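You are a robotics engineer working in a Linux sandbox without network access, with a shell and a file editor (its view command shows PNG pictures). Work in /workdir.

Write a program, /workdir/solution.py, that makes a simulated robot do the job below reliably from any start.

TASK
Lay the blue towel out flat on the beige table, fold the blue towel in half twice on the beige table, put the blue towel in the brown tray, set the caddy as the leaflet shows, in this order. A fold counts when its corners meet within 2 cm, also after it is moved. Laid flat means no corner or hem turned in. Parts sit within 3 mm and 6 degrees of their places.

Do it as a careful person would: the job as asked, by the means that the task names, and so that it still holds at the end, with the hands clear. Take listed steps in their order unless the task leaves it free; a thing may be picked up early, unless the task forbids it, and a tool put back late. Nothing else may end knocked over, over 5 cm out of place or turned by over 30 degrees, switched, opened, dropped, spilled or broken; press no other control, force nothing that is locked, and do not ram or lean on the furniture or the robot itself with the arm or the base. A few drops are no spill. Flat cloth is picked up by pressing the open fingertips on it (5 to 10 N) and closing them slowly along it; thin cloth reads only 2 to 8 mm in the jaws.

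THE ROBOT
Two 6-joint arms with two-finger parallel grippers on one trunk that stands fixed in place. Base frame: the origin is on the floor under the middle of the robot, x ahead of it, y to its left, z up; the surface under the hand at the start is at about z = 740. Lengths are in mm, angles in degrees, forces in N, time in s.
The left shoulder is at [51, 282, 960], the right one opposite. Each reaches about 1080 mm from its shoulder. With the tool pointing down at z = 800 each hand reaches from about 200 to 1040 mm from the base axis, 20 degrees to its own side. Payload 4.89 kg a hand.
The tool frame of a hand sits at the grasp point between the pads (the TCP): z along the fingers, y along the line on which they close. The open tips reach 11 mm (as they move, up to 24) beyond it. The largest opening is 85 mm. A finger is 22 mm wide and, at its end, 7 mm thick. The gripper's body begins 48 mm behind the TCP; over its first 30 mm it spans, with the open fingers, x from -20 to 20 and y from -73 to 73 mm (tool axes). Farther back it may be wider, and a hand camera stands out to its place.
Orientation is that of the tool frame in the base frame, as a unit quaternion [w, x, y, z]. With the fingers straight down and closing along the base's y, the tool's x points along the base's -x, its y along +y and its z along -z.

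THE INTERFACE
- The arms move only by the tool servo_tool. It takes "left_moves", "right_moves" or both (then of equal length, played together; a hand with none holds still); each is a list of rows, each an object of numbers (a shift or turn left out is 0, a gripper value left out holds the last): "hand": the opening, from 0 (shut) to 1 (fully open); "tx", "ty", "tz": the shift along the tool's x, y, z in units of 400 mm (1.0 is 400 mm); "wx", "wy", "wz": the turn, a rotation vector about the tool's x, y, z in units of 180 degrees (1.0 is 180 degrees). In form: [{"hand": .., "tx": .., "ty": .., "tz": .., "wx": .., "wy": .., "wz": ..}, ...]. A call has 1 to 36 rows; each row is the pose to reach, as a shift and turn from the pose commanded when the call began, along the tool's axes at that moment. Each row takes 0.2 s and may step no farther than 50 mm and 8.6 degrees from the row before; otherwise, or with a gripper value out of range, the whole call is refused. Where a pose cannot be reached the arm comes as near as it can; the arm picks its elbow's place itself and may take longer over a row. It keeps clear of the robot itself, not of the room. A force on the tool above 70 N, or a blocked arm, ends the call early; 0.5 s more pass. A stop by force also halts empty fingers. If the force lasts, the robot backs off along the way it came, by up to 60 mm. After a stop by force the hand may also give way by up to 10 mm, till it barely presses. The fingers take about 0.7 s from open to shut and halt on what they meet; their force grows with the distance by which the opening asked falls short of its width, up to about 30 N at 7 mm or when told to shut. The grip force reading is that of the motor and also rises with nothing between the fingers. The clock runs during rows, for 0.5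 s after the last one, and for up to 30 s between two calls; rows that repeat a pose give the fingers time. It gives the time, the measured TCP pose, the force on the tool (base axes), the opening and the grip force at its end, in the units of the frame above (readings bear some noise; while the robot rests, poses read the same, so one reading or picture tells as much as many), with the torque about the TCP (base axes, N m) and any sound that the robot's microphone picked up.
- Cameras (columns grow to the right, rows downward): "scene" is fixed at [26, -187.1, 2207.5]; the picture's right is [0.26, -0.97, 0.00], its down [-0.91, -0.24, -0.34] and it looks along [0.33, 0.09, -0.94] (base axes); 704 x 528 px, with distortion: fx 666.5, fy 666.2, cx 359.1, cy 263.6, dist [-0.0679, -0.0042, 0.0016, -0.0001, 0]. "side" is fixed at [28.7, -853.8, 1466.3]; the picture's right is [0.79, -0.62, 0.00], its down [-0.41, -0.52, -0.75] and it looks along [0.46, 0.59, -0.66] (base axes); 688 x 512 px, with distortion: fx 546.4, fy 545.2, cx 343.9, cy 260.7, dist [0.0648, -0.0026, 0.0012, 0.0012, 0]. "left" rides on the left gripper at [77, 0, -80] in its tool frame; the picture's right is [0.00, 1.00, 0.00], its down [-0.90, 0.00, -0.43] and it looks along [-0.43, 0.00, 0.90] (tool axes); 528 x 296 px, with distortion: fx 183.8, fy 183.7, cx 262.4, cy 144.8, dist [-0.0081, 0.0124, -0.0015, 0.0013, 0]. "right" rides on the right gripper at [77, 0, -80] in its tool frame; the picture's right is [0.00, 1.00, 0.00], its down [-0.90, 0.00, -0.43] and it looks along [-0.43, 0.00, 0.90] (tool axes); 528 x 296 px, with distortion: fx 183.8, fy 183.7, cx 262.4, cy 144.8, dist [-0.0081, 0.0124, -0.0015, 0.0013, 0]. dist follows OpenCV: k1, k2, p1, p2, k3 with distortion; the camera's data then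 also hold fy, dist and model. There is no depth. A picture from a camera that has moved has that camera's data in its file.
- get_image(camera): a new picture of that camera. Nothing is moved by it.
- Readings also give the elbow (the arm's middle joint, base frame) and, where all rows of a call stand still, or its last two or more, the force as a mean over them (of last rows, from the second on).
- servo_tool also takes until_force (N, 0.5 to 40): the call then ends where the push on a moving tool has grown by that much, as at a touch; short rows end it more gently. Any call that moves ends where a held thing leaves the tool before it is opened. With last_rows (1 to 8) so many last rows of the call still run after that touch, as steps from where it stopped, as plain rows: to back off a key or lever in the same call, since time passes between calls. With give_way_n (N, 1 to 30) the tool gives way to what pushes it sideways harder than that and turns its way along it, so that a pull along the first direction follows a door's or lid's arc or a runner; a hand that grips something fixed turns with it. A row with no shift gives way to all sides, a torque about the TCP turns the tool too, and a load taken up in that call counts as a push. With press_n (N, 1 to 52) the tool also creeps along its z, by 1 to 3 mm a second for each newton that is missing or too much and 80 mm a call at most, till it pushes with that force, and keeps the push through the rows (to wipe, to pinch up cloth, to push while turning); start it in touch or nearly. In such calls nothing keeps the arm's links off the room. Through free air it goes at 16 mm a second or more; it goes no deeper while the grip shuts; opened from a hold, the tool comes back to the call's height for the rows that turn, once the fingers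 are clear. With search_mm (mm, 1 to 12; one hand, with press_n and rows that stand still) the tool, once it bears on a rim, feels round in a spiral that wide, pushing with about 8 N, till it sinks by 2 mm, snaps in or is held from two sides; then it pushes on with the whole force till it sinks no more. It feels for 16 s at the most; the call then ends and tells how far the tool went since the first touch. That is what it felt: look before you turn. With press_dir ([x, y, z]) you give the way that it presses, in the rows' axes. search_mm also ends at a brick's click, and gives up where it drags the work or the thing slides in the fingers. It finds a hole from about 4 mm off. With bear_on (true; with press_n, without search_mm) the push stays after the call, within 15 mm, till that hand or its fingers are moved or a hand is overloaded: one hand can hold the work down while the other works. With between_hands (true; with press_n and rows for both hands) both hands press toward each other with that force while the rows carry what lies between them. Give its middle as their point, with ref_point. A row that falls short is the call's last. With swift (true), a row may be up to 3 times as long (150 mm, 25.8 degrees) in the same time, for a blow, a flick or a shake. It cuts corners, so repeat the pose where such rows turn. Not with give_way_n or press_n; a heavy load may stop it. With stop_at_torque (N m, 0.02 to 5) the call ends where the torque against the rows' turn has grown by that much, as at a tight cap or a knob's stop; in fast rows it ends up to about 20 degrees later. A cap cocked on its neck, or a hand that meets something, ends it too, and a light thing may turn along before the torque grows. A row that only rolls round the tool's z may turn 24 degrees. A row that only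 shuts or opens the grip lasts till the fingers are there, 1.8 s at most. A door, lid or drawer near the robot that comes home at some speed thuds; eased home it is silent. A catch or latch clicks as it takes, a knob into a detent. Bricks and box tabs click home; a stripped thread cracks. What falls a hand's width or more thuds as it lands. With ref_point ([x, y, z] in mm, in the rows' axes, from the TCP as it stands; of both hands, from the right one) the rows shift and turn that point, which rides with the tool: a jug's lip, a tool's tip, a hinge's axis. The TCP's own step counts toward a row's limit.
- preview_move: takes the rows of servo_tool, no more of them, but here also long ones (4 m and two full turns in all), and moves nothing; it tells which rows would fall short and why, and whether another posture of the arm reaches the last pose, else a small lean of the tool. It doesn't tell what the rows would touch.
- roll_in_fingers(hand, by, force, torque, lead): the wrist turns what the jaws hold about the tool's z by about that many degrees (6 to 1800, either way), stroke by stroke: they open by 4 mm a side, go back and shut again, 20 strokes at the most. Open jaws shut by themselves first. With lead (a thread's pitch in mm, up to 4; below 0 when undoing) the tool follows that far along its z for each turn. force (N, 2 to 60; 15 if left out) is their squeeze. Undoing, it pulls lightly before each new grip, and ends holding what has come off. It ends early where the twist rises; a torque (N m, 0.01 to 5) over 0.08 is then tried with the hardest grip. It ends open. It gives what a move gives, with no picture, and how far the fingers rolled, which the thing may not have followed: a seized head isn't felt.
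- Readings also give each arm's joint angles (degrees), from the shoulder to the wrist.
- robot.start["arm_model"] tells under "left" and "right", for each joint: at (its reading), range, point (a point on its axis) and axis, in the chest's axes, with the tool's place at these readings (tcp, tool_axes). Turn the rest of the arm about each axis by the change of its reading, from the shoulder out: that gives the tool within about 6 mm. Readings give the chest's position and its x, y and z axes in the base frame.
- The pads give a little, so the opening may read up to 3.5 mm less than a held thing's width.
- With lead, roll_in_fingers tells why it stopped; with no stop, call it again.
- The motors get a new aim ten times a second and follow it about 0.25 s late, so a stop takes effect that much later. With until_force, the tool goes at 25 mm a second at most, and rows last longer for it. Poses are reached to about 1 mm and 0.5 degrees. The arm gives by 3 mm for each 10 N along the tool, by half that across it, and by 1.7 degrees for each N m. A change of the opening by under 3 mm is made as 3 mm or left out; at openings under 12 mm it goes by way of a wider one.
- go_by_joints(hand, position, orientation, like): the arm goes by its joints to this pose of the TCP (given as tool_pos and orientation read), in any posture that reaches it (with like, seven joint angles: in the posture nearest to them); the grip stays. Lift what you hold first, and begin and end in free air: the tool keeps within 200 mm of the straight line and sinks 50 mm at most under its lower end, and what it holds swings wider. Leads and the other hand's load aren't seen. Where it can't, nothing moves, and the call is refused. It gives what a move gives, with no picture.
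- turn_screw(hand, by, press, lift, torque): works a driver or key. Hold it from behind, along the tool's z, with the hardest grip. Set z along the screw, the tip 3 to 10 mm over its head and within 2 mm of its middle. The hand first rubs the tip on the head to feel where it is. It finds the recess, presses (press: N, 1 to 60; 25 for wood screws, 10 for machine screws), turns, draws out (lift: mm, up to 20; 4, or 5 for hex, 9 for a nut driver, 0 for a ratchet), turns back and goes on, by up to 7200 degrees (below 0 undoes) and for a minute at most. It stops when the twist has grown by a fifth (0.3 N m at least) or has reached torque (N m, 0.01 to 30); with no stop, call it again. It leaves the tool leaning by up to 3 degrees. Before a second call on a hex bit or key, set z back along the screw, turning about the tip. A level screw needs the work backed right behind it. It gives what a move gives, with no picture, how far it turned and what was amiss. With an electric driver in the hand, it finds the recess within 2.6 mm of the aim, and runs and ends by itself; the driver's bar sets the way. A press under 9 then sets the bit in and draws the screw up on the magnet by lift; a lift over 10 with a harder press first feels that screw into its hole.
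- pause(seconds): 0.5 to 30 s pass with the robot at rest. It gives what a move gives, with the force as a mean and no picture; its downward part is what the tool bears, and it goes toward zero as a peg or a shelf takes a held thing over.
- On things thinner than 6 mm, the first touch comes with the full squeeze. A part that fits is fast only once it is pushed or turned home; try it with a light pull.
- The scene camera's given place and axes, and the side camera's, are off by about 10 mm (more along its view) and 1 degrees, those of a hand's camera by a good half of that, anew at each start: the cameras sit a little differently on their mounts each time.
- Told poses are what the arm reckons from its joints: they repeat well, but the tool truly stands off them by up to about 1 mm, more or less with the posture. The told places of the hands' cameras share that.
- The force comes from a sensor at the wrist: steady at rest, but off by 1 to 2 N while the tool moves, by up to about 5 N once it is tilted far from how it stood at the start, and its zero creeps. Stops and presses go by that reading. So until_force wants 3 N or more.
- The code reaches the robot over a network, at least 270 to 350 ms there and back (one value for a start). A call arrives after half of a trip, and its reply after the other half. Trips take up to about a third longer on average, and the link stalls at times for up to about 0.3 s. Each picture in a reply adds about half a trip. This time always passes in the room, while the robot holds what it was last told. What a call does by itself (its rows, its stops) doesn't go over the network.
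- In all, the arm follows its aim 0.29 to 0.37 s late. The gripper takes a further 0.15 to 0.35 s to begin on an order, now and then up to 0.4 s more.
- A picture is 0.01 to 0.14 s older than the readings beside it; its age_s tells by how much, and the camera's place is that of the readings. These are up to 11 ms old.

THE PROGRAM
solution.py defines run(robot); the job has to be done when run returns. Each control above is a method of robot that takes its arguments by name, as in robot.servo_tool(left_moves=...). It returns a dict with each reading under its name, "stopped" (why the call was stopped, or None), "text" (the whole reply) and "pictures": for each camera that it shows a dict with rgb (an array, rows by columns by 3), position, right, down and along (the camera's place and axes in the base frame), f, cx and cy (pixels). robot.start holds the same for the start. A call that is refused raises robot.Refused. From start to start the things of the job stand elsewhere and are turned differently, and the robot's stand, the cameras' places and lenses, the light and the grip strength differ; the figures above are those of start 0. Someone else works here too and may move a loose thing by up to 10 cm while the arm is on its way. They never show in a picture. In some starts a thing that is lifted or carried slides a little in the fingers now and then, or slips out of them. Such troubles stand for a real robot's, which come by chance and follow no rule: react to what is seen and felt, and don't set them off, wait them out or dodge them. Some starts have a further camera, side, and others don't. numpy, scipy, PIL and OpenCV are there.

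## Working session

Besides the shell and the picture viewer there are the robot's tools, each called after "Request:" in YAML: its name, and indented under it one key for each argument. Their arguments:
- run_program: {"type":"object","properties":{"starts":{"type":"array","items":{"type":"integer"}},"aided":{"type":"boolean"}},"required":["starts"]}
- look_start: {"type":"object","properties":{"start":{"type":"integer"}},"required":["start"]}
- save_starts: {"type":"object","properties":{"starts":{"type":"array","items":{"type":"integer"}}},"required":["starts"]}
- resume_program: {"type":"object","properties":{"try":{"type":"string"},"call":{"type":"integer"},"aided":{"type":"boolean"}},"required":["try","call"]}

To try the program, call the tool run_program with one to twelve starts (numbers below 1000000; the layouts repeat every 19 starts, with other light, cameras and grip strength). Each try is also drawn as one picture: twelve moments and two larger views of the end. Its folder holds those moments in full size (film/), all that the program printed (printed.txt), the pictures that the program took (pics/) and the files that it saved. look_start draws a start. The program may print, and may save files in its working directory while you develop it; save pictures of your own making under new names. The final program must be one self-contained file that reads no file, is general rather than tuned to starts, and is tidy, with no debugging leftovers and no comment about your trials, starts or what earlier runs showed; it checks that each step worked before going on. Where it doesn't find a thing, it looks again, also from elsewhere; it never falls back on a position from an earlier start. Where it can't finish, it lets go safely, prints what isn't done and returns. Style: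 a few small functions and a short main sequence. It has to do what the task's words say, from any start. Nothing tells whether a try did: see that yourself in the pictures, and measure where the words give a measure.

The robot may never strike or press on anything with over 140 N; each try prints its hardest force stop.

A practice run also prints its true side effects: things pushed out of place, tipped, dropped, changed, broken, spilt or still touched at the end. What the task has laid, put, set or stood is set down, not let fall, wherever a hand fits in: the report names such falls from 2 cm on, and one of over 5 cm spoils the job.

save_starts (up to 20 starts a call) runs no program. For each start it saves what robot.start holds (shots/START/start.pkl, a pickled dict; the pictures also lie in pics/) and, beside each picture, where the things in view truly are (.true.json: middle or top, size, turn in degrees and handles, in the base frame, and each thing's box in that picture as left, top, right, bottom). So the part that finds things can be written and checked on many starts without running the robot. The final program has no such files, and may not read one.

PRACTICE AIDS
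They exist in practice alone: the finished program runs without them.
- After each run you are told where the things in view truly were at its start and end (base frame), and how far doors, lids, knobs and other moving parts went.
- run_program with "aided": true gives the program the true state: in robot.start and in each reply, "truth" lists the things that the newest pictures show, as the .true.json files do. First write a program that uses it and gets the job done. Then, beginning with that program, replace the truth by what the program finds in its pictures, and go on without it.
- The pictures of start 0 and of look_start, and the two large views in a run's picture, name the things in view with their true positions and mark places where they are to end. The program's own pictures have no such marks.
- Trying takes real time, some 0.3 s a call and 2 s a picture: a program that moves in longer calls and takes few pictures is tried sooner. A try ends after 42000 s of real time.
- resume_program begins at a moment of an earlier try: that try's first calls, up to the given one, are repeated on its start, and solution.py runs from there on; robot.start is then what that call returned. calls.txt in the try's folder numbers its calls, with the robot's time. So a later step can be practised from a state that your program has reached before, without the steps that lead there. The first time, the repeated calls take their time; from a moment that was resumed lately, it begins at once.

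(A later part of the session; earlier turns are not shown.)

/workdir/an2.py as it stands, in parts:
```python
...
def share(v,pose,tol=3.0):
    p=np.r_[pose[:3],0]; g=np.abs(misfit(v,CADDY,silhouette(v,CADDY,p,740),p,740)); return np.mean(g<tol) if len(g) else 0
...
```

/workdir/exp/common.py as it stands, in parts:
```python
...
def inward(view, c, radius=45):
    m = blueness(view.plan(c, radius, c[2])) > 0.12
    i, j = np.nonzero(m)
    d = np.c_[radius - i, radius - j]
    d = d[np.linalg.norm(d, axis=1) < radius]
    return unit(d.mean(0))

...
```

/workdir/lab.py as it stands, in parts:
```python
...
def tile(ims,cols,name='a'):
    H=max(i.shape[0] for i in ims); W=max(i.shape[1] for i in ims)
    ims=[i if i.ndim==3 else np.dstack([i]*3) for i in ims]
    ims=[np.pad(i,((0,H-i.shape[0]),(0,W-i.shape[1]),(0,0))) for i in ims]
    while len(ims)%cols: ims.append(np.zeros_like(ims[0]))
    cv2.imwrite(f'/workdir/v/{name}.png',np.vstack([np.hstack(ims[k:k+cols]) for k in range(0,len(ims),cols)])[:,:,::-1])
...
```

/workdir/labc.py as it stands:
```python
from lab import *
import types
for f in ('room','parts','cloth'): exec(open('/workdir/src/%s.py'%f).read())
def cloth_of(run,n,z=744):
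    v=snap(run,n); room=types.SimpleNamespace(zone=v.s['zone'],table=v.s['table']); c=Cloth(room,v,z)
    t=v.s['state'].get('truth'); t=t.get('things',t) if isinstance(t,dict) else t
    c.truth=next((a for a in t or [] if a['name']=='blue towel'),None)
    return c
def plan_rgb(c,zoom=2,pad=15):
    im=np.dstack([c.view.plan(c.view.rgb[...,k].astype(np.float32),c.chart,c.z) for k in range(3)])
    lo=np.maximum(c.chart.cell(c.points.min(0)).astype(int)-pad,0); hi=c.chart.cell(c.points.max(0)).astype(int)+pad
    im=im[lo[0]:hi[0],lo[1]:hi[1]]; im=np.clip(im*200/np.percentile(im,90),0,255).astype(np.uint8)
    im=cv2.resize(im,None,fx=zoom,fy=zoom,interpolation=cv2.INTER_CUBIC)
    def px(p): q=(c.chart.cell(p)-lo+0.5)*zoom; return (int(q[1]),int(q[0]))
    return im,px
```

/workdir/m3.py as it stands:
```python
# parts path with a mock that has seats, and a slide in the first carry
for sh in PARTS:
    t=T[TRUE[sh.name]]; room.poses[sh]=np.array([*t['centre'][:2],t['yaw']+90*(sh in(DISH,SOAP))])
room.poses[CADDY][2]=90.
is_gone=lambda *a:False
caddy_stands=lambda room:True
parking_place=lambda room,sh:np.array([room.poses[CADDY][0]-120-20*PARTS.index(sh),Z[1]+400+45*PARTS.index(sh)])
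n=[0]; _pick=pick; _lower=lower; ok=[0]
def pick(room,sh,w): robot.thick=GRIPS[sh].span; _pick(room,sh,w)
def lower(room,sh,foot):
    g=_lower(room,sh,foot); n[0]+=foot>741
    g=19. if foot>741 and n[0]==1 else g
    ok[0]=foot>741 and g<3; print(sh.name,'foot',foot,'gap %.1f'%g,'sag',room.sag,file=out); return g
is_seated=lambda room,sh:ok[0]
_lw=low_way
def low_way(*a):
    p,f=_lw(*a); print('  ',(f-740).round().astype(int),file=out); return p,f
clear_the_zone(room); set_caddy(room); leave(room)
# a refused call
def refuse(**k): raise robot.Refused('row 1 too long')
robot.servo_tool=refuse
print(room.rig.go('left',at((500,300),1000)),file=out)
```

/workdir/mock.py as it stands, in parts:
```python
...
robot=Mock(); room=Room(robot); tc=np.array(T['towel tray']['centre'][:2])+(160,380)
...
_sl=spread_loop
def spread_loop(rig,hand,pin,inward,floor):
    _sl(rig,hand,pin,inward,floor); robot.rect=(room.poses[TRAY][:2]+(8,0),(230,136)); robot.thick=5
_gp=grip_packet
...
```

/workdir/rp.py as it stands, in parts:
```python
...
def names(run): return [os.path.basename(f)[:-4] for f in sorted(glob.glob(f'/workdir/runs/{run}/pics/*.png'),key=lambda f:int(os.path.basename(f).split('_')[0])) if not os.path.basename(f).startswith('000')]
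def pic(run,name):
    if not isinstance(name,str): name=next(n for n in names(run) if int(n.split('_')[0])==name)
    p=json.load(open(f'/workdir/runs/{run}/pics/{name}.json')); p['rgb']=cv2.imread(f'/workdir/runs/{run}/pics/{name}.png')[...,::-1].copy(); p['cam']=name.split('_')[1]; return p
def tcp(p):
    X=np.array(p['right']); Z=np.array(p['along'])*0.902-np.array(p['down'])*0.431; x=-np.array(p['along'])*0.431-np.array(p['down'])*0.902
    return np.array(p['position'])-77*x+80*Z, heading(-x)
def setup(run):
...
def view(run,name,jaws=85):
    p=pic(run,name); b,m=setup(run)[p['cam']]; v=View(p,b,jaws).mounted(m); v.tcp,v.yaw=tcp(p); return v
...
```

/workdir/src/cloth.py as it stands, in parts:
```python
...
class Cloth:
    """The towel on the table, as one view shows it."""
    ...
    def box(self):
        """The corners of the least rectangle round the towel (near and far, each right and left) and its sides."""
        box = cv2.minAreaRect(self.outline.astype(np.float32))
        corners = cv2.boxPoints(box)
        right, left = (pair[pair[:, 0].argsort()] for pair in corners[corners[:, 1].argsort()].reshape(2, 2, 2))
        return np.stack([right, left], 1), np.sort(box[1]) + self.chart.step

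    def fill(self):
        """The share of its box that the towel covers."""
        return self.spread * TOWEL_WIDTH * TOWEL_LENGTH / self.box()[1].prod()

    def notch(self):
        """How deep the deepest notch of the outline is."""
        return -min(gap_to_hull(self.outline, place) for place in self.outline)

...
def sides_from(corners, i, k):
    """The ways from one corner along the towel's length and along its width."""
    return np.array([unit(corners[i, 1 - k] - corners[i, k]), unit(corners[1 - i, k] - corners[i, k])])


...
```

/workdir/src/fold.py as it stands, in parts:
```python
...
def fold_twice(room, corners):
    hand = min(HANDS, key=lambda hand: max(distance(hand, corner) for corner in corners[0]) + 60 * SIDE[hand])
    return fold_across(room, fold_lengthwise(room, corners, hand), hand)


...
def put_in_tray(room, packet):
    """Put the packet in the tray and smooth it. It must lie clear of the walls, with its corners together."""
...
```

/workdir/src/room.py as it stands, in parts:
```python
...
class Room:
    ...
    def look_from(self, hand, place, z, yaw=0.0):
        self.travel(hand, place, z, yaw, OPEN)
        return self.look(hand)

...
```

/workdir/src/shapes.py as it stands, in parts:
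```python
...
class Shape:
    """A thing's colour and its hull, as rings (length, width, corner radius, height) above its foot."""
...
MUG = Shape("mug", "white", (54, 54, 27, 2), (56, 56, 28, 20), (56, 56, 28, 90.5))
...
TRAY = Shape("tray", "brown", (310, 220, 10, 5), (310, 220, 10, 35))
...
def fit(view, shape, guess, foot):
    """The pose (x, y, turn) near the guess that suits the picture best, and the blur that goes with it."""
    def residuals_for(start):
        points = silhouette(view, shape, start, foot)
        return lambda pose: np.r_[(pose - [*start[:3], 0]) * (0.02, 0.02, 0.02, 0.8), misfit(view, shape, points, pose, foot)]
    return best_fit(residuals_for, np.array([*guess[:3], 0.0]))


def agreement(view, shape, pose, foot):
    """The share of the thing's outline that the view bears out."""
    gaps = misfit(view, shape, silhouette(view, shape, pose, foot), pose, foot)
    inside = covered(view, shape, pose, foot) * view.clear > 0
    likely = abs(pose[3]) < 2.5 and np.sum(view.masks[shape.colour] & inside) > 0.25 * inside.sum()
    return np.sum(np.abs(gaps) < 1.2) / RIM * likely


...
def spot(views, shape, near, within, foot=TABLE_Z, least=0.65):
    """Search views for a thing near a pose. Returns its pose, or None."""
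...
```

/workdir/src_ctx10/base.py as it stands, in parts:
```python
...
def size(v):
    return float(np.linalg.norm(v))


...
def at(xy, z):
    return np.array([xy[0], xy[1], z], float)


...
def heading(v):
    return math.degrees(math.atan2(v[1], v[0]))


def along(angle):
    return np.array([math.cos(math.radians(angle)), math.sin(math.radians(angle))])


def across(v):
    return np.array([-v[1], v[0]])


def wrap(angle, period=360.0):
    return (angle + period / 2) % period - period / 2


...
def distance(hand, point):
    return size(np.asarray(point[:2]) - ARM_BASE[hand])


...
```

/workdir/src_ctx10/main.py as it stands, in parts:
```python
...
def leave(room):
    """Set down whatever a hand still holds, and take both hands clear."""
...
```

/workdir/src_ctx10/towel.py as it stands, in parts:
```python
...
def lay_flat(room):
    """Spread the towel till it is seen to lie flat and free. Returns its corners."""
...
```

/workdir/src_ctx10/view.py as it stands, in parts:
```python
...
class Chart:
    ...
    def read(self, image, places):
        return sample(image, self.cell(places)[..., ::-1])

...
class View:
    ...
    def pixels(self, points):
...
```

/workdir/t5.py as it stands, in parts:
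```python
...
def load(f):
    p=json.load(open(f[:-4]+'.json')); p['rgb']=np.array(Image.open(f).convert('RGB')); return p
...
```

```bash
cd /workdir && python3 - <<'EOF'
s=open('mock.py').read()
s=s.replace('''def spread_loop(rig,hand,pin,inward,floor):
    _sl(rig,hand,pin,inward,floor); robot.rect=(room.poses[TRAY][:2]+(8,0),(230,136)); robot.thick=5''','''def spread_loop(rig,hand,pin,inward,width=0,drag=0):
    print('spread',hand,pin.round(),inward.round(2),round(width),drag,'tray',room.poses[TRAY],'from',rig.aim[hand],file=out)
    _sl(rig,hand,pin,inward,width,drag); robot.rect=(room.poses[TRAY][:2]+(8,0),(232 if width else 214,136)); robot.thick=5''')
open('mock.py','w').write(s)
open('m4.py','w').write('''
layer_corners=lambda room,hand,place,inward,aside,layers:(room.look_from(hand, place + aside * 68 + inward * 8, 835, heading(aside)),np.array([place,place+(8,0),place+(0,6)]))[1]
corners=lay_flat(room)
put_in_tray(room,fold_twice(room,corners)); print('stowed',file=out); leave(room)
''')
EOF
for k in 8 1 4 12 0; do python3 mock.py $k m4.py 2>&1 | tail -5 | cut -c1-260; done; python3 mock.py 1 m3.py | tail -5
cat > an11.py <<'EOF'
from rp import *
V=pickle.load(open('v/loc.pkl','rb'))
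OLD=Shape("mug", "white", (54, 54, 27, 2), (56, 56, 28, 20), (56, 56, 28, 88))
for sh in (OLD,MUG):
    E=[]
    for run,v,t,y in V['mug']:
        q=fit(v,sh,t,740); e=q[:2]-t[:2]; E.append([e@along(y),e@across(along(y)),q[3],agreement(v,sh,q,740)])
    print(sh.height,np.mean(E,0),np.std(E,0),np.min(E,0))
# seated + overview
for k in range(114,126):
    run='034_start%d'%k; ns=names(run); tc=setup(run)['table'].mean(0); cad=np.array([*(tc+(-40,365)),90.]); line=str(k)
    L=[n for n in ns if n.endswith('left')]
    ov=[view(run,n) for n in L[6:9]]
    m=np.array([*TR[k%19]['tooth mug']['centre'][:2],0.])
    for sh in (OLD,MUG):
        p=spot(ov,sh,m,30,least=0); line+=' ov '+str(np.round(spot.share,2))
    last=max(i for i,n in enumerate(ns) if n.endswith('right'))
    for n in ns[last+1:]:
        t,y=tcp(pic(run,n))
        if abs(t[2]-940)<3 and size(t[:2]-cad[:2]-(0,77))<22:
            v=view(run,n)
            for sh in (OLD,MUG):
                p=spot([v],sh,at(t,0),20,748,least=0); line+=' | %s %.2f'%((p[:2]-t[:2]).round(1),spot.share[0])
    print(line)
EOF
python3 an11.py
```

```text
  File "<string>", line 4, in <module>
  File "<string>", line 1428, in put_in_tray
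  File "<string>", line 1232, in see_packet
  File "<string>", line 1225, in see_folded
Trouble: the folded towel is askew
  File "<string>", line 4, in <module>
  File "<string>", line 1428, in put_in_tray
  File "<string>", line 1232, in see_packet
  File "<string>", line 1225, in see_folded
Trouble: the folded towel is askew
  File "<string>", line 4, in <module>
  File "<string>", line 1428, in put_in_tray
  File "<string>", line 1232, in see_packet
  File "<string>", line 1225, in see_folded
Trouble: the folded towel is askew
  File "<string>", line 4, in <module>
  File "<string>", line 1428, in put_in_tray
  File "<string>", line 1232, in see_packet
  File "<string>", line 1225, in see_folded
Trouble: the folded towel is askew
  File "<string>", line 4, in <module>
  File "<string>", line 1428, in put_in_tray
  File "<string>", line 1232, in see_packet
  File "<string>", line 1225, in see_folded
Trouble: the folded towel is askew
   [10 10 10 10 10 10 10 10 10 10 10 10 10 10 10 10 15 54 60 60 60 60 60 60
 60]
soap foot 760.0 gap -6.0 sag 0.0
a move was refused (row 1 too long)
t 204.1000000000002
88 [ 0.59  0.17 -0.27  0.89] [0.83 0.63 0.23 0.1 ] [-2.24 -2.03 -0.61  0.71]
90.5 [-0.46  0.18  0.15  0.88] [0.8  0.65 0.24 0.1 ] [-3.14 -2.11 -0.18  0.69]
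114 ov [0.23 0.77 0.85] ov [0.21 0.72 0.86] | [0.2 0.9] 1.00 | [-0.7  0.8] 1.00 | [0.3 0.6] 1.00 | [-0.6  0.5] 1.00
115 ov [0.78 0.86 1.  ] ov [0.76 0.92 1.  ] | [-0.5  0.7] 1.00 | [-1.4  0.7] 1.00 | [0.2 1.4] 0.86 | [-0.7  1.3] 0.86
116 ov [0.73 0.97 0.99] ov [0.72 0.98 1.  ] | [ 0.9 -0.9] 1.00 | [ 0.1 -1. ] 1.00 | [ 1.7 -0.4] 1.00 | [ 0.8 -0.4] 1.00
117 ov [0.8 1.  1. ] ov [0.76 1.   1.  ] | [544.4  10.1] 0.00 | [542.6   8.6] 0.00 | [0.8 0.1] 1.00 | [-0.   0.1] 1.00 | [ 0.1 -0.1] 0.98 | [-0.8 -0.1] 0.98
118 ov [0.84 0.87 0.96] ov [0.86 0.94 1.  ] | [1.  0.3] 1.00 | [0.1 0.2] 1.00 | [0.2 0. ] 1.00 | [-0.7 -0.1] 1.00
119 ov [0.   0.67 1.  ] ov [0.   0.57 1.  ] | [1.3 1.9] 1.00 | [0.4 1.9] 1.00
120 ov [0.44 0.95 1.  ] ov [0.57 0.99 1.  ] | [0.8 0.9] 1.00 | [0.  0.9] 1.00 | [0.9 0.7] 1.00 | [0.  0.7] 1.00
121 ov [0.88 0.96 1.  ] ov [0.91 0.96 1.  ] | [0.3 0.5] 1.00 | [-0.4  0.5] 1.00 | [0.9 0. ] 1.00 | [ 0.1 -0. ] 1.00
122 ov [0.96 0.97 1.  ] ov [0.96 1.   1.  ] | [ 0.9 -0.5] 1.00 | [ 0.1 -0.4] 1.00
123 ov [0.75 0.76 1.  ] ov [0.76 0.76 1.  ] | [-0.3 -0.5] 1.00 | [-1.2 -0.5] 1.00 | [-0.8 -0.1] 1.00 | [-1.6 -0.1] 1.00
124 ov [0.67 1.   1.  ] ov [0.66 1.   1.  ] | [1.3 1.1] 1.00 | [0.4 1.1] 1.00 | [1.1 0.5] 1.00 | [0.2 0.5] 1.00
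125 ov [0.51 1.   1.  ] ov [0.53 0.99 0.99] | [557.6  17.4] 0.00 | [557.4  16.8] 0.00 | [ 1.2 -0.8] 1.00 | [ 0.3 -0.8] 1.00 | [1.3 0.4] 1.00 | [0.4 0.4] 1.00
```

```bash
cd /workdir && sed -i 's/232 if width else 214/242 if width else 222/' mock.py && for k in 8 1 4 12 0; do python3 mock.py $k m4.py 2>&1 | tail -5 | cut -c1-300; done
```

```text
spread right [ 401. -694.] [-1. -0.] 0 32 tray [ 418. -680.    0.] from Pose(pos=array([ 401.        , -694.5       ,  796.73472994]), yaw=np.float64(90.0), lean=array([0., 0.]), width=np.float64(0.0))
spread right [ 443. -676.] [-1.  0.] 56 0 tray [ 418. -680.    0.] from Pose(pos=array([ 470.64629101, -675.5       ,  840.        ]), yaw=np.float64(90.0), lean=array([0., 0.]), width=np.float64(56.0))
stowed
t 149.89999999999998
spread right [ 751. -444.] [-1. -0.] 0 32 tray [ 768. -430.    0.] from Pose(pos=array([ 751.        , -444.5       ,  796.73472994]), yaw=np.float64(90.0), lean=array([0., 0.]), width=np.float64(0.0))
spread right [ 792. -426.] [-1.  0.] 56 0 tray [ 768. -430.    0.] from Pose(pos=array([ 820. , -425.5,  840. ]), yaw=np.float64(90.0), lean=array([0., 0.]), width=np.float64(56.0))
stowed
t 150.69999999999996
spread left [501. -66.] [-1. -0.] 0 32 tray [518. -80.   0.] from Pose(pos=array([501.        , -65.5       , 796.73472994]), yaw=np.float64(-90.0), lean=array([0., 0.]), width=np.float64(0.0))
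spread left [542. -84.] [-1.  0.] 56 0 tray [518. -80.   0.] from Pose(pos=array([570. , -84.5, 840. ]), yaw=np.float64(-90.0), lean=array([0., 0.]), width=np.float64(56.0))
stowed
t 173.5
spread right [ 751. -544.] [-1. -0.] 0 32 tray [ 768. -530.    0.] from Pose(pos=array([ 751.        , -544.5       ,  796.73472994]), yaw=np.float64(90.0), lean=array([0., 0.]), width=np.float64(0.0))
spread right [ 792. -526.] [-1.  0.] 56 0 tray [ 768. -530.    0.] from Pose(pos=array([ 820. , -525.5,  840. ]), yaw=np.float64(90.0), lean=array([0., 0.]), width=np.float64(56.0))
stowed
t 150.69999999999996
spread right [ 451. -544.] [-1. -0.] 0 32 tray [ 468. -530.    0.] from Pose(pos=array([ 451.        , -544.5       ,  796.73472994]), yaw=np.float64(90.0), lean=array([-3.55271368e-15,  0.00000000e+00]), width=np.float64(0.0))
spread right [ 492. -526.] [-1.  0.] 56 0 tray [ 468. -530.    0.] from Pose(pos=array([ 520. , -525.5,  840. ]), yaw=np.float64(90.0), lean=array([0., 0.]), width=np.float64(56.0))
stowed
t 151.09999999999997
```

```bash
cd /workdir && cp solution.py final/v2.py && python3 -c "import ast;ast.parse(open('solution.py').read())" && grep -n "print(" solution.py
```

```text
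551:def footprint(room, shape):
561:    return gap_to_hull(footprint(room, shape), place)
566:    return footprint(room, CADDY)[:, 0].max()
594:    y = (footprint(room, TRAY)[:, 1].max() + footprint(room, CADDY)[:, 1].min()) / 2 + 8
624:        outline = cv2.convexHull(chart.cell(footprint(room, shape))[:, ::-1].round().astype(np.int32))
766:        if footprint(room, shape)[:, 1].min() < zone_border(room, shape):
1055:    print(f"Beginning again with the towel, as {trouble}.")
1470:        print("The job is done.")
1472:        print(f"Stopped, as {trouble}. Not done: {', '.join(steps.values())}.")
```

Request:
run_program:
  starts: [126,127,128,129,130,131,132,133,134,135,136,137]

```text
start 126: the program ran to its end; ended at 1570 s after 724 calls; force stops 0; side effects: none; picture: runs/035_start126/film.png
truly, at the start (base frame, mm): blue towel middle [754.0, -186.0, 763.0], its own corners [[695.0, -188.0, 743.0], [800.0, -259.0, 744.0], [835.0, -60.0, 743.0], [643.0, -213.0, 759.0]], 27% lying open; beige table top [928.0, -150.0, 740.0], turned -90.0 degrees; brown tray top [768.0, -530.0, 745.0], turned -90.0 degrees; tooth mug middle [731.0, 210.0, 784.0], turned -166.0 degrees; bud jar middle [666.0, 361.0, 775.0], turned -157.0 degrees; jar lid middle [757.0, 322.0, 754.0], turned -36.0 degrees; guest soap dish middle [625.0, 260.0, 751.0], turned -112.0 degrees; pink guest soap middle [728.0, 39.0, 752.0], turned 32.0 degrees; towel tray middle [768.0, -530.0, 757.0], turned -90.0 degrees; basin caddy middle [888.0, 215.0, 749.0], turned -90.0 degrees
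truly, at the end (base frame, mm): blue towel middle [772.0, -532.0, 757.0], its own corners [[873.0, -592.0, 772.0], [880.0, -597.0, 763.0], [876.0, -598.0, 754.0], [880.0, -595.0, 748.0]], 25% lying open; beige table top [928.0, -150.0, 740.0], turned -90.0 degrees; brown tray top [768.0, -530.0, 745.0], turned -90.0 degrees; tooth mug middle [889.0, 292.0, 792.0], turned -166.0 degrees; bud jar middle [889.0, 214.0, 783.0], turned -157.0 degrees; jar lid middle [889.0, 214.0, 825.0], turned -35.0 degrees; guest soap dish middle [890.0, 137.0, 759.0], turned -89.0 degrees; pink guest soap middle [889.0, 136.0, 772.0], turned 90.0 degrees
Beginning again with the towel, as the folded towel is askew.
Beginning again with the towel, as the folded towel is askew.
The job is done.

start 127: the program ran to its end; ended at 658 s after 324 calls; force stops 0; side effects: none; picture: runs/035_start127/film.png
truly, at the start (base frame, mm): blue towel middle [769.0, -116.0, 760.0], its own corners [[703.0, -119.0, 743.0], [811.0, -208.0, 743.0], [879.0, 15.0, 744.0], [671.0, -131.0, 769.0]], 30% lying open; beige table top [878.0, -100.0, 740.0], turned -90.0 degrees; brown tray top [718.0, -480.0, 745.0], turned -90.0 degrees; tooth mug middle [658.0, 22.0, 784.0], turned 4.0 degrees; bud jar middle [683.0, 128.0, 775.0], turned -29.0 degrees; jar lid middle [592.0, 442.0, 754.0], turned 98.0 degrees; guest soap dish middle [608.0, 253.0, 751.0], turned 97.0 degrees; pink guest soap middle [705.0, 349.0, 752.0], turned -116.0 degrees; basin caddy middle [838.0, 265.0, 749.0], turned -90.0 degrees; towel tray middle [718.0, -480.0, 757.0], turned -90.0 degrees
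truly, at the end (base frame, mm): blue towel middle [723.0, -487.0, 758.0], its own corners [[819.0, -547.0, 771.0], [826.0, -543.0, 764.0], [823.0, -553.0, 754.0], [820.0, -551.0, 748.0]], 25% lying open; beige table top [878.0, -100.0, 740.0], turned -90.0 degrees; brown tray top [718.0, -480.0, 745.0], turned -90.0 degrees; tooth mug middle [838.0, 342.0, 792.0], turned 3.0 degrees; bud jar middle [839.0, 264.0, 783.0], turned -27.0 degrees; jar lid middle [838.0, 264.0, 825.0], turned 98.0 degrees; guest soap dish middle [838.0, 188.0, 759.0], turned 90.0 degrees; pink guest soap middle [838.0, 187.0, 772.0], turned -90.0 degrees; towel tray middle [718.0, -480.0, 757.0], turned -90.0 degrees
The job is done.

start 128: the program ran to its end; ended at 595 s after 295 calls; force stops 0; side effects: none; picture: runs/035_start128/film.png
truly, at the start (base frame, mm): blue towel middle [446.0, -318.0, 760.0], its own corners [[369.0, -328.0, 743.0], [498.0, -412.0, 745.0], [545.0, -172.0, 744.0], [328.0, -320.0, 765.0]], 32% lying open; beige table top [578.0, -300.0, 740.0], turned -90.0 degrees; brown tray top [418.0, -680.0, 745.0], turned -90.0 degrees; tooth mug middle [456.0, -132.0, 784.0], turned 65.0 degrees; bud jar middle [361.0, -165.0, 775.0], turned -38.0 degrees; jar lid middle [401.0, 221.0, 754.0], turned -89.0 degrees; guest soap dish middle [316.0, -16.0, 751.0], turned 12.0 degrees; pink guest soap middle [302.0, 219.0, 752.0], turned 94.0 degrees; basin caddy middle [538.0, 65.0, 749.0], turned -90.0 degrees; towel tray middle [418.0, -680.0, 757.0], turned -90.0 degrees; leaflet middle [796.0, -169.0, 873.0], turned -85.0 degrees
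truly, at the end (base frame, mm): blue towel middle [410.0, -688.0, 760.0], its own corners [[511.0, -746.0, 766.0], [514.0, -750.0, 758.0], [519.0, -746.0, 751.0], [489.0, -749.0, 748.0]], 25% lying open; beige table top [578.0, -300.0, 740.0], turned -90.0 degrees; brown tray top [418.0, -680.0, 745.0], turned -90.0 degrees; tooth mug middle [538.0, 142.0, 792.0], turned 66.0 degrees; bud jar middle [538.0, 65.0, 783.0], turned -38.0 degrees; jar lid middle [538.0, 65.0, 825.0], turned -89.0 degrees; guest soap dish middle [538.0, -13.0, 759.0], turned 90.0 degrees; pink guest soap middle [538.0, -14.0, 772.0], turned 90.0 degrees; towel tray middle [418.0, -680.0, 757.0], turned -90.0 degrees; basin caddy middle [538.0, 65.0, 749.0], turned -90.0 degrees; pack of kitchen rolls middle [625.0, -1212.0, 1060.0], turned -89.0 degrees
The job is done.

start 129: the program ran to its end; ended at 681 s after 310 calls; force stops 0; side effects: none; picture: runs/035_start129/film.png
truly, at the start (base frame, mm): blue towel middle [470.0, -167.0, 761.0], its own corners [[406.0, -183.0, 743.0], [536.0, -240.0, 743.0], [535.0, -24.0, 743.0], [345.0, -184.0, 743.0]], 28% lying open; beige table top [628.0, -150.0, 740.0], turned -90.0 degrees; brown tray top [468.0, -530.0, 745.0], turned -90.0 degrees; tooth mug middle [524.0, 5.0, 784.0], turned -100.0 degrees; bud jar middle [461.0, 173.0, 775.0], turned -68.0 degrees; jar lid middle [438.0, 268.0, 754.0], turned 109.0 degrees; guest soap dish middle [334.0, 242.0, 751.0], turned 2.0 degrees; pink guest soap middle [367.0, 81.0, 752.0], turned 84.0 degrees; basin caddy middle [588.0, 215.0, 749.0], turned -90.0 degrees; leaflet middle [838.0, 64.0, 873.0], turned -100.0 degrees; towel tray middle [468.0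, -530.0, 757.0], turned -90.0 degrees
truly, at the end (base frame, mm): blue towel middle [458.0, -535.0, 759.0], its own corners [[568.0, -589.0, 748.0], [568.0, -585.0, 754.0], [560.0, -587.0, 761.0], [562.0, -578.0, 765.0]], 25% lying open; beige table top [628.0, -150.0, 740.0], turned -90.0 degrees; brown tray top [468.0, -530.0, 745.0], turned -90.0 degrees; tooth mug middle [601.0, 289.0, 792.0], turned -105.0 degrees; bud jar middle [593.0, 211.0, 783.0], turned -67.0 degrees; jar lid middle [594.0, 211.0, 825.0], turned 103.0 degrees; guest soap dish middle [587.0, 135.0, 759.0], turned 85.0 degrees; pink guest soap middle [587.0, 134.0, 772.0], turned 85.0 degrees; towel tray middle [468.0, -530.0, 757.0], turned -90.0 degrees; basin caddy middle [593.0, 212.0, 749.0], turned -95.0 degrees
The job is done.

start 130: the program ran to its end; ended at 1391 s after 571 calls; force stops 0; side effects: none; picture: runs/035_start130/film.png
truly, at the start (base frame, mm): blue towel middle [469.0, -171.0, 760.0], its own corners [[419.0, -192.0, 743.0], [532.0, -197.0, 743.0], [506.0, -5.0, 743.0], [359.0, -218.0, 756.0]], 31% lying open; beige table top [628.0, -150.0, 740.0], turned -90.0 degrees; brown tray top [468.0, -530.0, 745.0], turned -90.0 degrees; tooth mug middle [519.0, 23.0, 784.0], turned -11.0 degrees; bud jar middle [331.0, 328.0, 775.0], turned 66.0 degrees; jar lid middle [423.0, 344.0, 754.0], turned 4.0 degrees; guest soap dish middle [352.0, -14.0, 751.0], turned -31.0 degrees; pink guest soap middle [436.0, 227.0, 752.0], turned -17.0 degrees; basin caddy middle [588.0, 215.0, 749.0], turned -90.0 degrees; towel tray middle [468.0, -530.0, 757.0], turned -90.0 degrees; leaflet middle [783.0, 3.0, 873.0], turned -95.0 degrees
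truly, at the end (base frame, mm): blue towel middle [470.0, -534.0, 759.0], its own corners [[573.0, -598.0, 749.0], [556.0, -582.0, 751.0], [573.0, -591.0, 771.0], [560.0, -602.0, 760.0]], 24% lying open; beige table top [628.0, -150.0, 740.0], turned -90.0 degrees; brown tray top [468.0, -530.0, 745.0], turned -90.0 degrees; tooth mug middle [588.0, 292.0, 792.0], turned -11.0 degrees; bud jar middle [588.0, 214.0, 783.0], turned 66.0 degrees; jar lid middle [589.0, 214.0, 825.0], turned 4.0 degrees; guest soap dish middle [589.0, 137.0, 759.0], turned -90.0 degrees; pink guest soap middle [589.0, 138.0, 772.0], turned 90.0 degrees; towel tray middle [468.0, -530.0, 757.0], turned -90.0 degrees; basin caddy middle [588.0, 214.0, 749.0], turned -90.0 degrees
The job is done.

start 131: the program ran to its end; ended at 1042 s after 483 calls; force stops 0; side effects: none; picture: runs/035_start131/film.png
truly, at the start (base frame, mm): blue towel middle [775.0, -90.0, 761.0], its own corners [[714.0, -91.0, 743.0], [818.0, -172.0, 743.0], [840.0, 43.0, 743.0], [667.0, -87.0, 758.0]], 29% lying open; beige table top [928.0, -50.0, 740.0], turned -90.0 degrees; brown tray top [768.0, -430.0, 745.0], turned -90.0 degrees; tooth mug middle [724.0, 220.0, 784.0], turned -96.0 degrees; bud jar middle [767.0, 362.0, 775.0], turned 142.0 degrees; jar lid middle [744.0, 476.0, 754.0], turned -160.0 degrees; guest soap dish middle [638.0, 91.0, 751.0], turned 68.0 degrees; pink guest soap middle [656.0, 358.0, 752.0], turned 56.0 degrees; basin caddy middle [888.0, 315.0, 749.0], turned -90.0 degrees; towel tray middle [768.0, -430.0, 757.0], turned -90.0 degrees
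truly, at the end (base frame, mm): blue towel middle [776.0, -437.0, 757.0], its own corners [[879.0, -495.0, 763.0], [884.0, -489.0, 770.0], [884.0, -503.0, 753.0], [886.0, -500.0, 761.0]], 26% lying open; beige table top [928.0, -50.0, 740.0], turned -90.0 degrees; brown tray top [768.0, -430.0, 745.0], turned -90.0 degrees; tooth mug middle [894.0, 390.0, 792.0], turned -96.0 degrees; bud jar middle [894.0, 312.0, 783.0], turned 141.0 degrees; jar lid middle [894.0, 311.0, 825.0], turned -161.0 degrees; guest soap dish middle [892.0, 235.0, 759.0], turned 89.0 degrees; pink guest soap middle [892.0, 235.0, 772.0], turned 89.0 degrees
Beginning again with the towel, as the corners of the first fold don't meet.
The job is done.

start 132: the program ran to its end; ended at 1512 s after 675 calls; force stops 0; side effects: none; picture: runs/035_start132/film.png
truly, at the start (base frame, mm): blue towel middle [504.0, 22.0, 761.0], its own corners [[444.0, 12.0, 743.0], [552.0, -61.0, 743.0], [575.0, 168.0, 744.0], [406.0, -4.0, 756.0]], 30% lying open; beige table top [628.0, 50.0, 740.0], turned -90.0 degrees; brown tray top [468.0, -330.0, 745.0], turned -90.0 degrees; tooth mug middle [462.0, 420.0, 784.0], turned -44.0 degrees; bud jar middle [324.0, 329.0, 775.0], turned -124.0 degrees; jar lid middle [395.0, 539.0, 754.0], turned 143.0 degrees; guest soap dish middle [470.0, 238.0, 751.0], turned 109.0 degrees; pink guest soap middle [351.0, 443.0, 752.0], turned -129.0 degrees; basin caddy middle [588.0, 415.0, 749.0], turned -90.0 degrees; leaflet middle [808.0, 148.0, 873.0], turned -91.0 degrees
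truly, at the end (base frame, mm): blue towel middle [473.0, -334.0, 759.0], its own corners [[582.0, -381.0, 766.0], [588.0, -381.0, 760.0], [587.0, -379.0, 754.0], [587.0, -371.0, 748.0]], 24% lying open; beige table top [628.0, 50.0, 740.0], turned -90.0 degrees; brown tray top [468.0, -331.0, 745.0], turned -90.0 degrees; tooth mug middle [588.0, 493.0, 792.0], turned -44.0 degrees; bud jar middle [588.0, 414.0, 783.0], turned -125.0 degrees; jar lid middle [589.0, 414.0, 825.0], turned 143.0 degrees; guest soap dish middle [588.0, 338.0, 759.0], turned 90.0 degrees; pink guest soap middle [589.0, 337.0, 772.0], turned -89.0 degrees; towel tray middle [468.0, -331.0, 757.0], turned -90.0 degrees; basin caddy middle [588.0, 415.0, 749.0], turned -90.0 degrees
Beginning again with the towel, as the corners of the second fold don't meet.
Beginning again with the towel, as the towel is not in view.
The job is done.

start 133: the program ran to its end; ended at 1380 s after 617 calls; force stops 0; side effects: none; picture: runs/035_start133/film.png
truly, at the start (base frame, mm): blue towel middle [503.0, -109.0, 762.0], its own corners [[437.0, -120.0, 743.0], [548.0, -200.0, 743.0], [568.0, 41.0, 744.0], [404.0, -145.0, 783.0]], 31% lying open; beige table top [628.0, -150.0, 740.0], turned -90.0 degrees; brown tray top [468.0, -530.0, 745.0], turned -90.0 degrees; tooth mug middle [431.0, -7.0, 784.0], turned 96.0 degrees; bud jar middle [414.0, 354.0, 775.0], turned 113.0 degrees; jar lid middle [450.0, 200.0, 754.0], turned -87.0 degrees; guest soap dish middle [356.0, 152.0, 751.0], turned 64.0 degrees; pink guest soap middle [462.0, 82.0, 752.0], turned 23.0 degrees; basin caddy middle [588.0, 215.0, 749.0], turned -90.0 degrees; leaflet middle [817.0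, 160.0, 873.0], turned -77.0 degrees; towel tray middle [468.0, -530.0, 757.0], turned -90.0 degrees
truly, at the end (base frame, mm): blue towel middle [489.0, -546.0, 758.0], its own corners [[606.0, -592.0, 755.0], [609.0, -582.0, 752.0], [594.0, -593.0, 768.0], [605.0, -595.0, 760.0]], 25% lying open; beige table top [628.0, -150.0, 740.0], turned -90.0 degrees; brown tray top [468.0, -530.0, 745.0], turned -90.0 degrees; tooth mug middle [597.0, 286.0, 792.0], turned 90.0 degrees; bud jar middle [589.0, 209.0, 783.0], turned 113.0 degrees; jar lid middle [590.0, 209.0, 825.0], turned -92.0 degrees; guest soap dish middle [582.0, 132.0, 759.0], turned 85.0 degrees; pink guest soap middle [582.0, 131.0, 772.0], turned 84.0 degrees; towel tray middle [468.0, -530.0, 757.0], turned -90.0 degrees; basin caddy middle [588.0, 209.0, 749.0], turned -96.0 degrees
Beginning again with the towel, as the corners of the first fold don't meet.
Beginning again with the towel, as the corners of the second fold don't meet.
Beginning again with the towel, as the towel is not in view.
The job is done.

start 134: the program ran to its end; ended at 642 s after 286 calls; force stops 0; side effects: none; picture: runs/035_start134/film.png
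truly, at the start (base frame, mm): blue towel middle [851.0, -32.0, 761.0], its own corners [[789.0, -24.0, 743.0], [881.0, -112.0, 743.0], [951.0, 96.0, 743.0], [730.0, -13.0, 760.0]], 27% lying open; beige table top [928.0, -50.0, 740.0], turned -90.0 degrees; brown tray top [768.0, -430.0, 745.0], turned -90.0 degrees; tooth mug middle [769.0, 162.0, 784.0], turned -75.0 degrees; bud jar middle [770.0, 352.0, 775.0], turned -1.0 degrees; jar lid middle [672.0, 353.0, 754.0], turned 171.0 degrees; guest soap dish middle [666.0, 241.0, 751.0], turned 75.0 degrees; pink guest soap middle [779.0, 494.0, 752.0], turned -74.0 degrees; basin caddy middle [888.0, 315.0, 749.0], turned -90.0 degrees
truly, at the end (base frame, mm): blue towel middle [756.0, -436.0, 758.0], its own corners [[851.0, -504.0, 760.0], [855.0, -494.0, 768.0], [853.0, -507.0, 748.0], [861.0, -500.0, 751.0]], 24% lying open; beige table top [928.0, -50.0, 740.0], turned -90.0 degrees; brown tray top [768.0, -430.0, 745.0], turned -90.0 degrees; tooth mug middle [898.0, 381.0, 792.0], turned -79.0 degrees; bud jar middle [891.0, 302.0, 783.0], turned -2.0 degrees; jar lid middle [891.0, 302.0, 825.0], turned 165.0 degrees; guest soap dish middle [882.0, 225.0, 759.0], turned 85.0 degrees; pink guest soap middle [885.0, 225.0, 772.0], turned -96.0 degrees
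The job is done.

start 135: the program ran to its end; ended at 475 s after 221 calls; force stops 0; side effects: none; picture: runs/035_start135/film.png
truly, at the start (base frame, mm): blue towel middle [470.0, -170.0, 760.0], its own corners [[411.0, -188.0, 743.0], [537.0, -235.0, 744.0], [552.0, -15.0, 744.0], [353.0, -191.0, 755.0]], 30% lying open; beige table top [628.0, -200.0, 740.0], turned -90.0 degrees; brown tray top [468.0, -580.0, 745.0], turned -90.0 degrees; tooth mug middle [517.0, 372.0, 784.0], turned -138.0 degrees; bud jar middle [463.0, 97.0, 775.0], turned 116.0 degrees; jar lid middle [332.0, 220.0, 754.0], turned 31.0 degrees; guest soap dish middle [326.0, 21.0, 751.0], turned -2.0 degrees; pink guest soap middle [435.0, 204.0, 752.0], turned -176.0 degrees; basin caddy middle [588.0, 165.0, 749.0], turned -90.0 degrees; leaflet middle [832.0, -107.0, 873.0], turned -89.0 degrees; towel tray middle [468.0, -580.0, 757.0], turned -90.0 degrees
truly, at the end (base frame, mm): blue towel middle [463.0, -591.0, 757.0], its own corners [[572.0, -633.0, 777.0], [585.0, -634.0, 760.0], [582.0, -636.0, 754.0], [573.0, -639.0, 748.0]], 26% lying open; beige table top [628.0, -200.0, 740.0], turned -90.0 degrees; brown tray top [468.0, -580.0, 745.0], turned -90.0 degrees; tooth mug middle [517.0, 372.0, 784.0], turned -138.0 degrees; bud jar middle [386.0, 305.0, 775.0], turned 116.0 degrees; jar lid middle [332.0, 220.0, 754.0], turned 31.0 degrees; guest soap dish middle [480.0, 299.0, 751.0], turned -15.0 degrees; pink guest soap middle [435.0, 204.0, 752.0], turned -176.0 degrees; towel tray middle [468.0, -580.0, 757.0], turned -90.0 degrees; basin caddy middle [588.0, 165.0, 749.0], turned -90.0 degrees
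Stopped, as the mug is not clearly seen. Not done: setting the caddy.

start 136: the program ran to its end; ended at 660 s after 308 calls; force stops 0; side effects: none; picture: runs/035_start136/film.png
truly, at the start (base frame, mm): blue towel middle [665.0, -229.0, 761.0], its own corners [[612.0, -257.0, 743.0], [730.0, -254.0, 743.0], [680.0, -64.0, 744.0], [565.0, -289.0, 768.0]], 28% lying open; beige table top [778.0, -200.0, 740.0], turned -90.0 degrees; brown tray top [618.0, -580.0, 745.0], turned -90.0 degrees; tooth mug middle [625.0, 18.0, 784.0], turned -13.0 degrees; bud jar middle [624.0, 214.0, 775.0], turned 88.0 degrees; jar lid middle [434.0, 284.0, 754.0], turned 33.0 degrees; guest soap dish middle [522.0, 97.0, 751.0], turned 150.0 degrees; pink guest soap middle [563.0, 371.0, 752.0], turned 179.0 degrees; basin caddy middle [738.0, 165.0, 749.0], turned -90.0 degrees
truly, at the end (base frame, mm): blue towel middle [627.0, -588.0, 758.0], its own corners [[726.0, -644.0, 771.0], [733.0, -654.0, 760.0], [726.0, -658.0, 755.0], [731.0, -653.0, 750.0]], 26% lying open; beige table top [778.0, -200.0, 740.0], turned -90.0 degrees; brown tray top [618.0, -580.0, 745.0], turned -90.0 degrees; tooth mug middle [750.0, 240.0, 792.0], turned -16.0 degrees; bud jar middle [743.0, 161.0, 783.0], turned 89.0 degrees; jar lid middle [744.0, 161.0, 825.0], turned 28.0 degrees; guest soap dish middle [736.0, 85.0, 759.0], turned 85.0 degrees; pink guest soap middle [737.0, 86.0, 772.0], turned -95.0 degrees; towel tray middle [618.0, -580.0, 757.0], turned -90.0 degrees
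The job is done.

start 137: the program ran to its end; ended at 863 s after 399 calls; force stops 0; side effects: none; picture: runs/035_start137/film.png
truly, at the start (base frame, mm): blue towel middle [581.0, 264.0, 761.0], its own corners [[536.0, 234.0, 743.0], [657.0, 224.0, 743.0], [618.0, 438.0, 744.0], [477.0, 231.0, 759.0]], 30% lying open; beige table top [678.0, 300.0, 740.0], turned -90.0 degrees; brown tray top [518.0, -80.0, 745.0], turned -90.0 degrees; tooth mug middle [533.0, 773.0, 784.0], turned 172.0 degrees; bud jar middle [510.0, 664.0, 775.0], turned -164.0 degrees; jar lid middle [407.0, 509.0, 754.0], turned -88.0 degrees; guest soap dish middle [388.0, 605.0, 751.0], turned -89.0 degrees; pink guest soap middle [431.0, 784.0, 752.0], turned 49.0 degrees; towel tray middle [518.0, -80.0, 757.0], turned -90.0 degrees
truly, at the end (base frame, mm): blue towel middle [499.0, -77.0, 760.0], its own corners [[616.0, -31.0, 753.0], [605.0, -40.0, 748.0], [607.0, -28.0, 765.0], [617.0, -28.0, 762.0]], 25% lying open; beige table top [678.0, 300.0, 740.0], turned -90.0 degrees; brown tray top [518.0, -80.0, 745.0], turned -90.0 degrees; tooth mug middle [639.0, 742.0, 792.0], turned 172.0 degrees; bud jar middle [638.0, 664.0, 783.0], turned -158.0 degrees; jar lid middle [638.0, 665.0, 825.0], turned -87.0 degrees; guest soap dish middle [638.0, 588.0, 759.0], turned -90.0 degrees; pink guest soap middle [638.0, 588.0, 772.0], turned 90.0 degrees; towel tray middle [518.0, -80.0, 757.0], turned -90.0 degrees; basin caddy middle [638.0, 665.0, 749.0], turned -90.0 degrees
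The job is done.
```

```bash
cd /workdir
cat > an12.py <<'EOF'
from rp import *
import rp; rp.corners_now=lambda r:''
import io,contextlib
def tray_views(run):
    ns=names(run); out=[]
    for i,n in enumerate(ns):
        if n.endswith('right') and abs(tcp(pic(run,n))[0][2]-835)<3: out.append((ns[i-1],n))
    return out
def measure(run,a,b,layers=5):
    tb=setup(run)['table']; va,vb=view(run,a),view(run,b)
    room=types.SimpleNamespace(zone=tb.mean(0)-(160,0),table=tb,look_from=lambda *a:vb,rig=None)
    A=Cloth(room,va,740+3*layers+1); cs=A.corners()
    cand=[(size(cs[j]+w[1]*68+w[0]*8-vb.tcp[:2])+abs(wrap(heading(w[1])-vb.yaw)),j,w) for j in np.ndindex(2,2) for w in (sides_from(cs,*j),sides_from(cs,*j)[::-1])]
    _,idx,ways=min(cand,key=lambda c:c[0])
    with contextlib.redirect_stdout(io.StringIO()): seen=layer_corners(room,'right',cs[idx],*ways,layers)
    return va,vb,A,cs[idx],ways,seen
if __name__=='__main__':
  for k in range(126,138):
    run='035_start%d'%k
    for a,b in tray_views(run):
        va,vb,A,c,ways,seen=measure(run,a,b)
        print(k,b,A.box()[1].round(),'fill %.3f notch %.1f gap %.1f'%(A.fill(),A.notch(),spatial.distance.pdist(seen).max()),seen.round().tolist())
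EOF
python3 an12.py
```

```text
126 663_right [148. 234.] fill 0.938 notch 5.1 gap 9.0 [[871.0, -593.0], [880.0, -595.0], [876.0, -598.0]]
127 262_right [153. 237.] fill 0.910 notch 7.1 gap 8.4 [[818.0, -546.0], [823.0, -552.0], [821.0, -554.0]]
128 231_right [154. 236.] fill 0.905 notch 6.8 gap 9.2 [[510.0, -745.0], [519.0, -745.0], [512.0, -751.0]]
129 246_right [150. 229.] fill 0.905 notch 6.6 gap 12.9 [[561.0, -578.0], [568.0, -585.0], [565.0, -590.0]]
130 515_right [149. 228.] fill 0.926 notch 6.3 gap 10.5 [[565.0, -590.0], [572.0, -598.0], [569.0, -600.0]]
130 526_right [151. 229.] fill 0.925 notch 7.0 gap 9.5 [[572.0, -590.0], [574.0, -598.0], [571.0, -600.0]]
131 403_right [151. 233.] fill 0.910 notch 8.4 gap 16.6 [[883.0, -486.0], [886.0, -498.0], [882.0, -503.0]]
132 631_right [152. 234.] fill 0.914 notch 5.7 gap 6.2 [[583.0, -381.0], [589.0, -380.0], [588.0, -382.0]]
133 572_right [149. 234.] fill 0.925 notch 6.9 gap 13.4 [[594.0, -592.0], [607.0, -594.0], [605.0, -596.0]]
134 220_right [150. 230.] fill 0.909 notch 6.6 gap 9.3 [[855.0, -493.0], [861.0, -499.0], [859.0, -501.0]]
135 220_right [151. 225.] fill 0.920 notch 6.4 gap 15.4 [[559.0, -634.0], [574.0, -634.0], [573.0, -637.0]]
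135 232_right [149. 239.] fill 0.930 notch 6.6 gap 17.0 [[568.0, -632.0], [585.0, -632.0], [583.0, -635.0]]
136 244_right [146. 230.] fill 0.964 notch 4.0 gap 12.0 [[727.0, -644.0], [734.0, -653.0], [732.0, -655.0]]
137 344_right [149. 235.] fill 0.915 notch 11.1 gap 12.1 [[607.0, -25.0], [618.0, -30.0], [616.0, -27.0]]
```

```bash
cd /workdir && cat > an13.py <<'EOF'
from an12 import *
TC={128:[[511,-746,766],[514,-750,758],[519,-746,751],[489,-749,748]],130:[[573,-598,749],[556,-582,751],[573,-591,771],[560,-602,760]],
133:[[606,-592,755],[609,-582,752],[594,-593,768],[605,-595,760]],137:[[616,-31,753],[605,-40,748],[607,-28,765],[617,-28,762]],135:[[572,-633,777],[585,-634,760],[582,-636,754],[573,-639,748]]}
ims=[]
for k in (128,130,135):
    run='035_start%d'%k
    tv=tray_views(run)
    if len(tv)==1: tv=tv*2
    for j,(a,b) in enumerate(tv):
        v=view(run,b); im=cv2.resize(v.rgb,None,fx=3,fy=3,interpolation=cv2.INTER_CUBIC); im=np.clip(im*1.5,0,255).astype(np.uint8)
        if j==1:
            for p in TC[k]: cv2.circle(im,tuple((v.pixels(np.array(p,float))*3+1).round().astype(int)),4,(255,0,0),1)
        ims.append(im[:620,560:1400])
tile(ims,2)
EOF
python3 an13.py
```

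```text
(no output)
```

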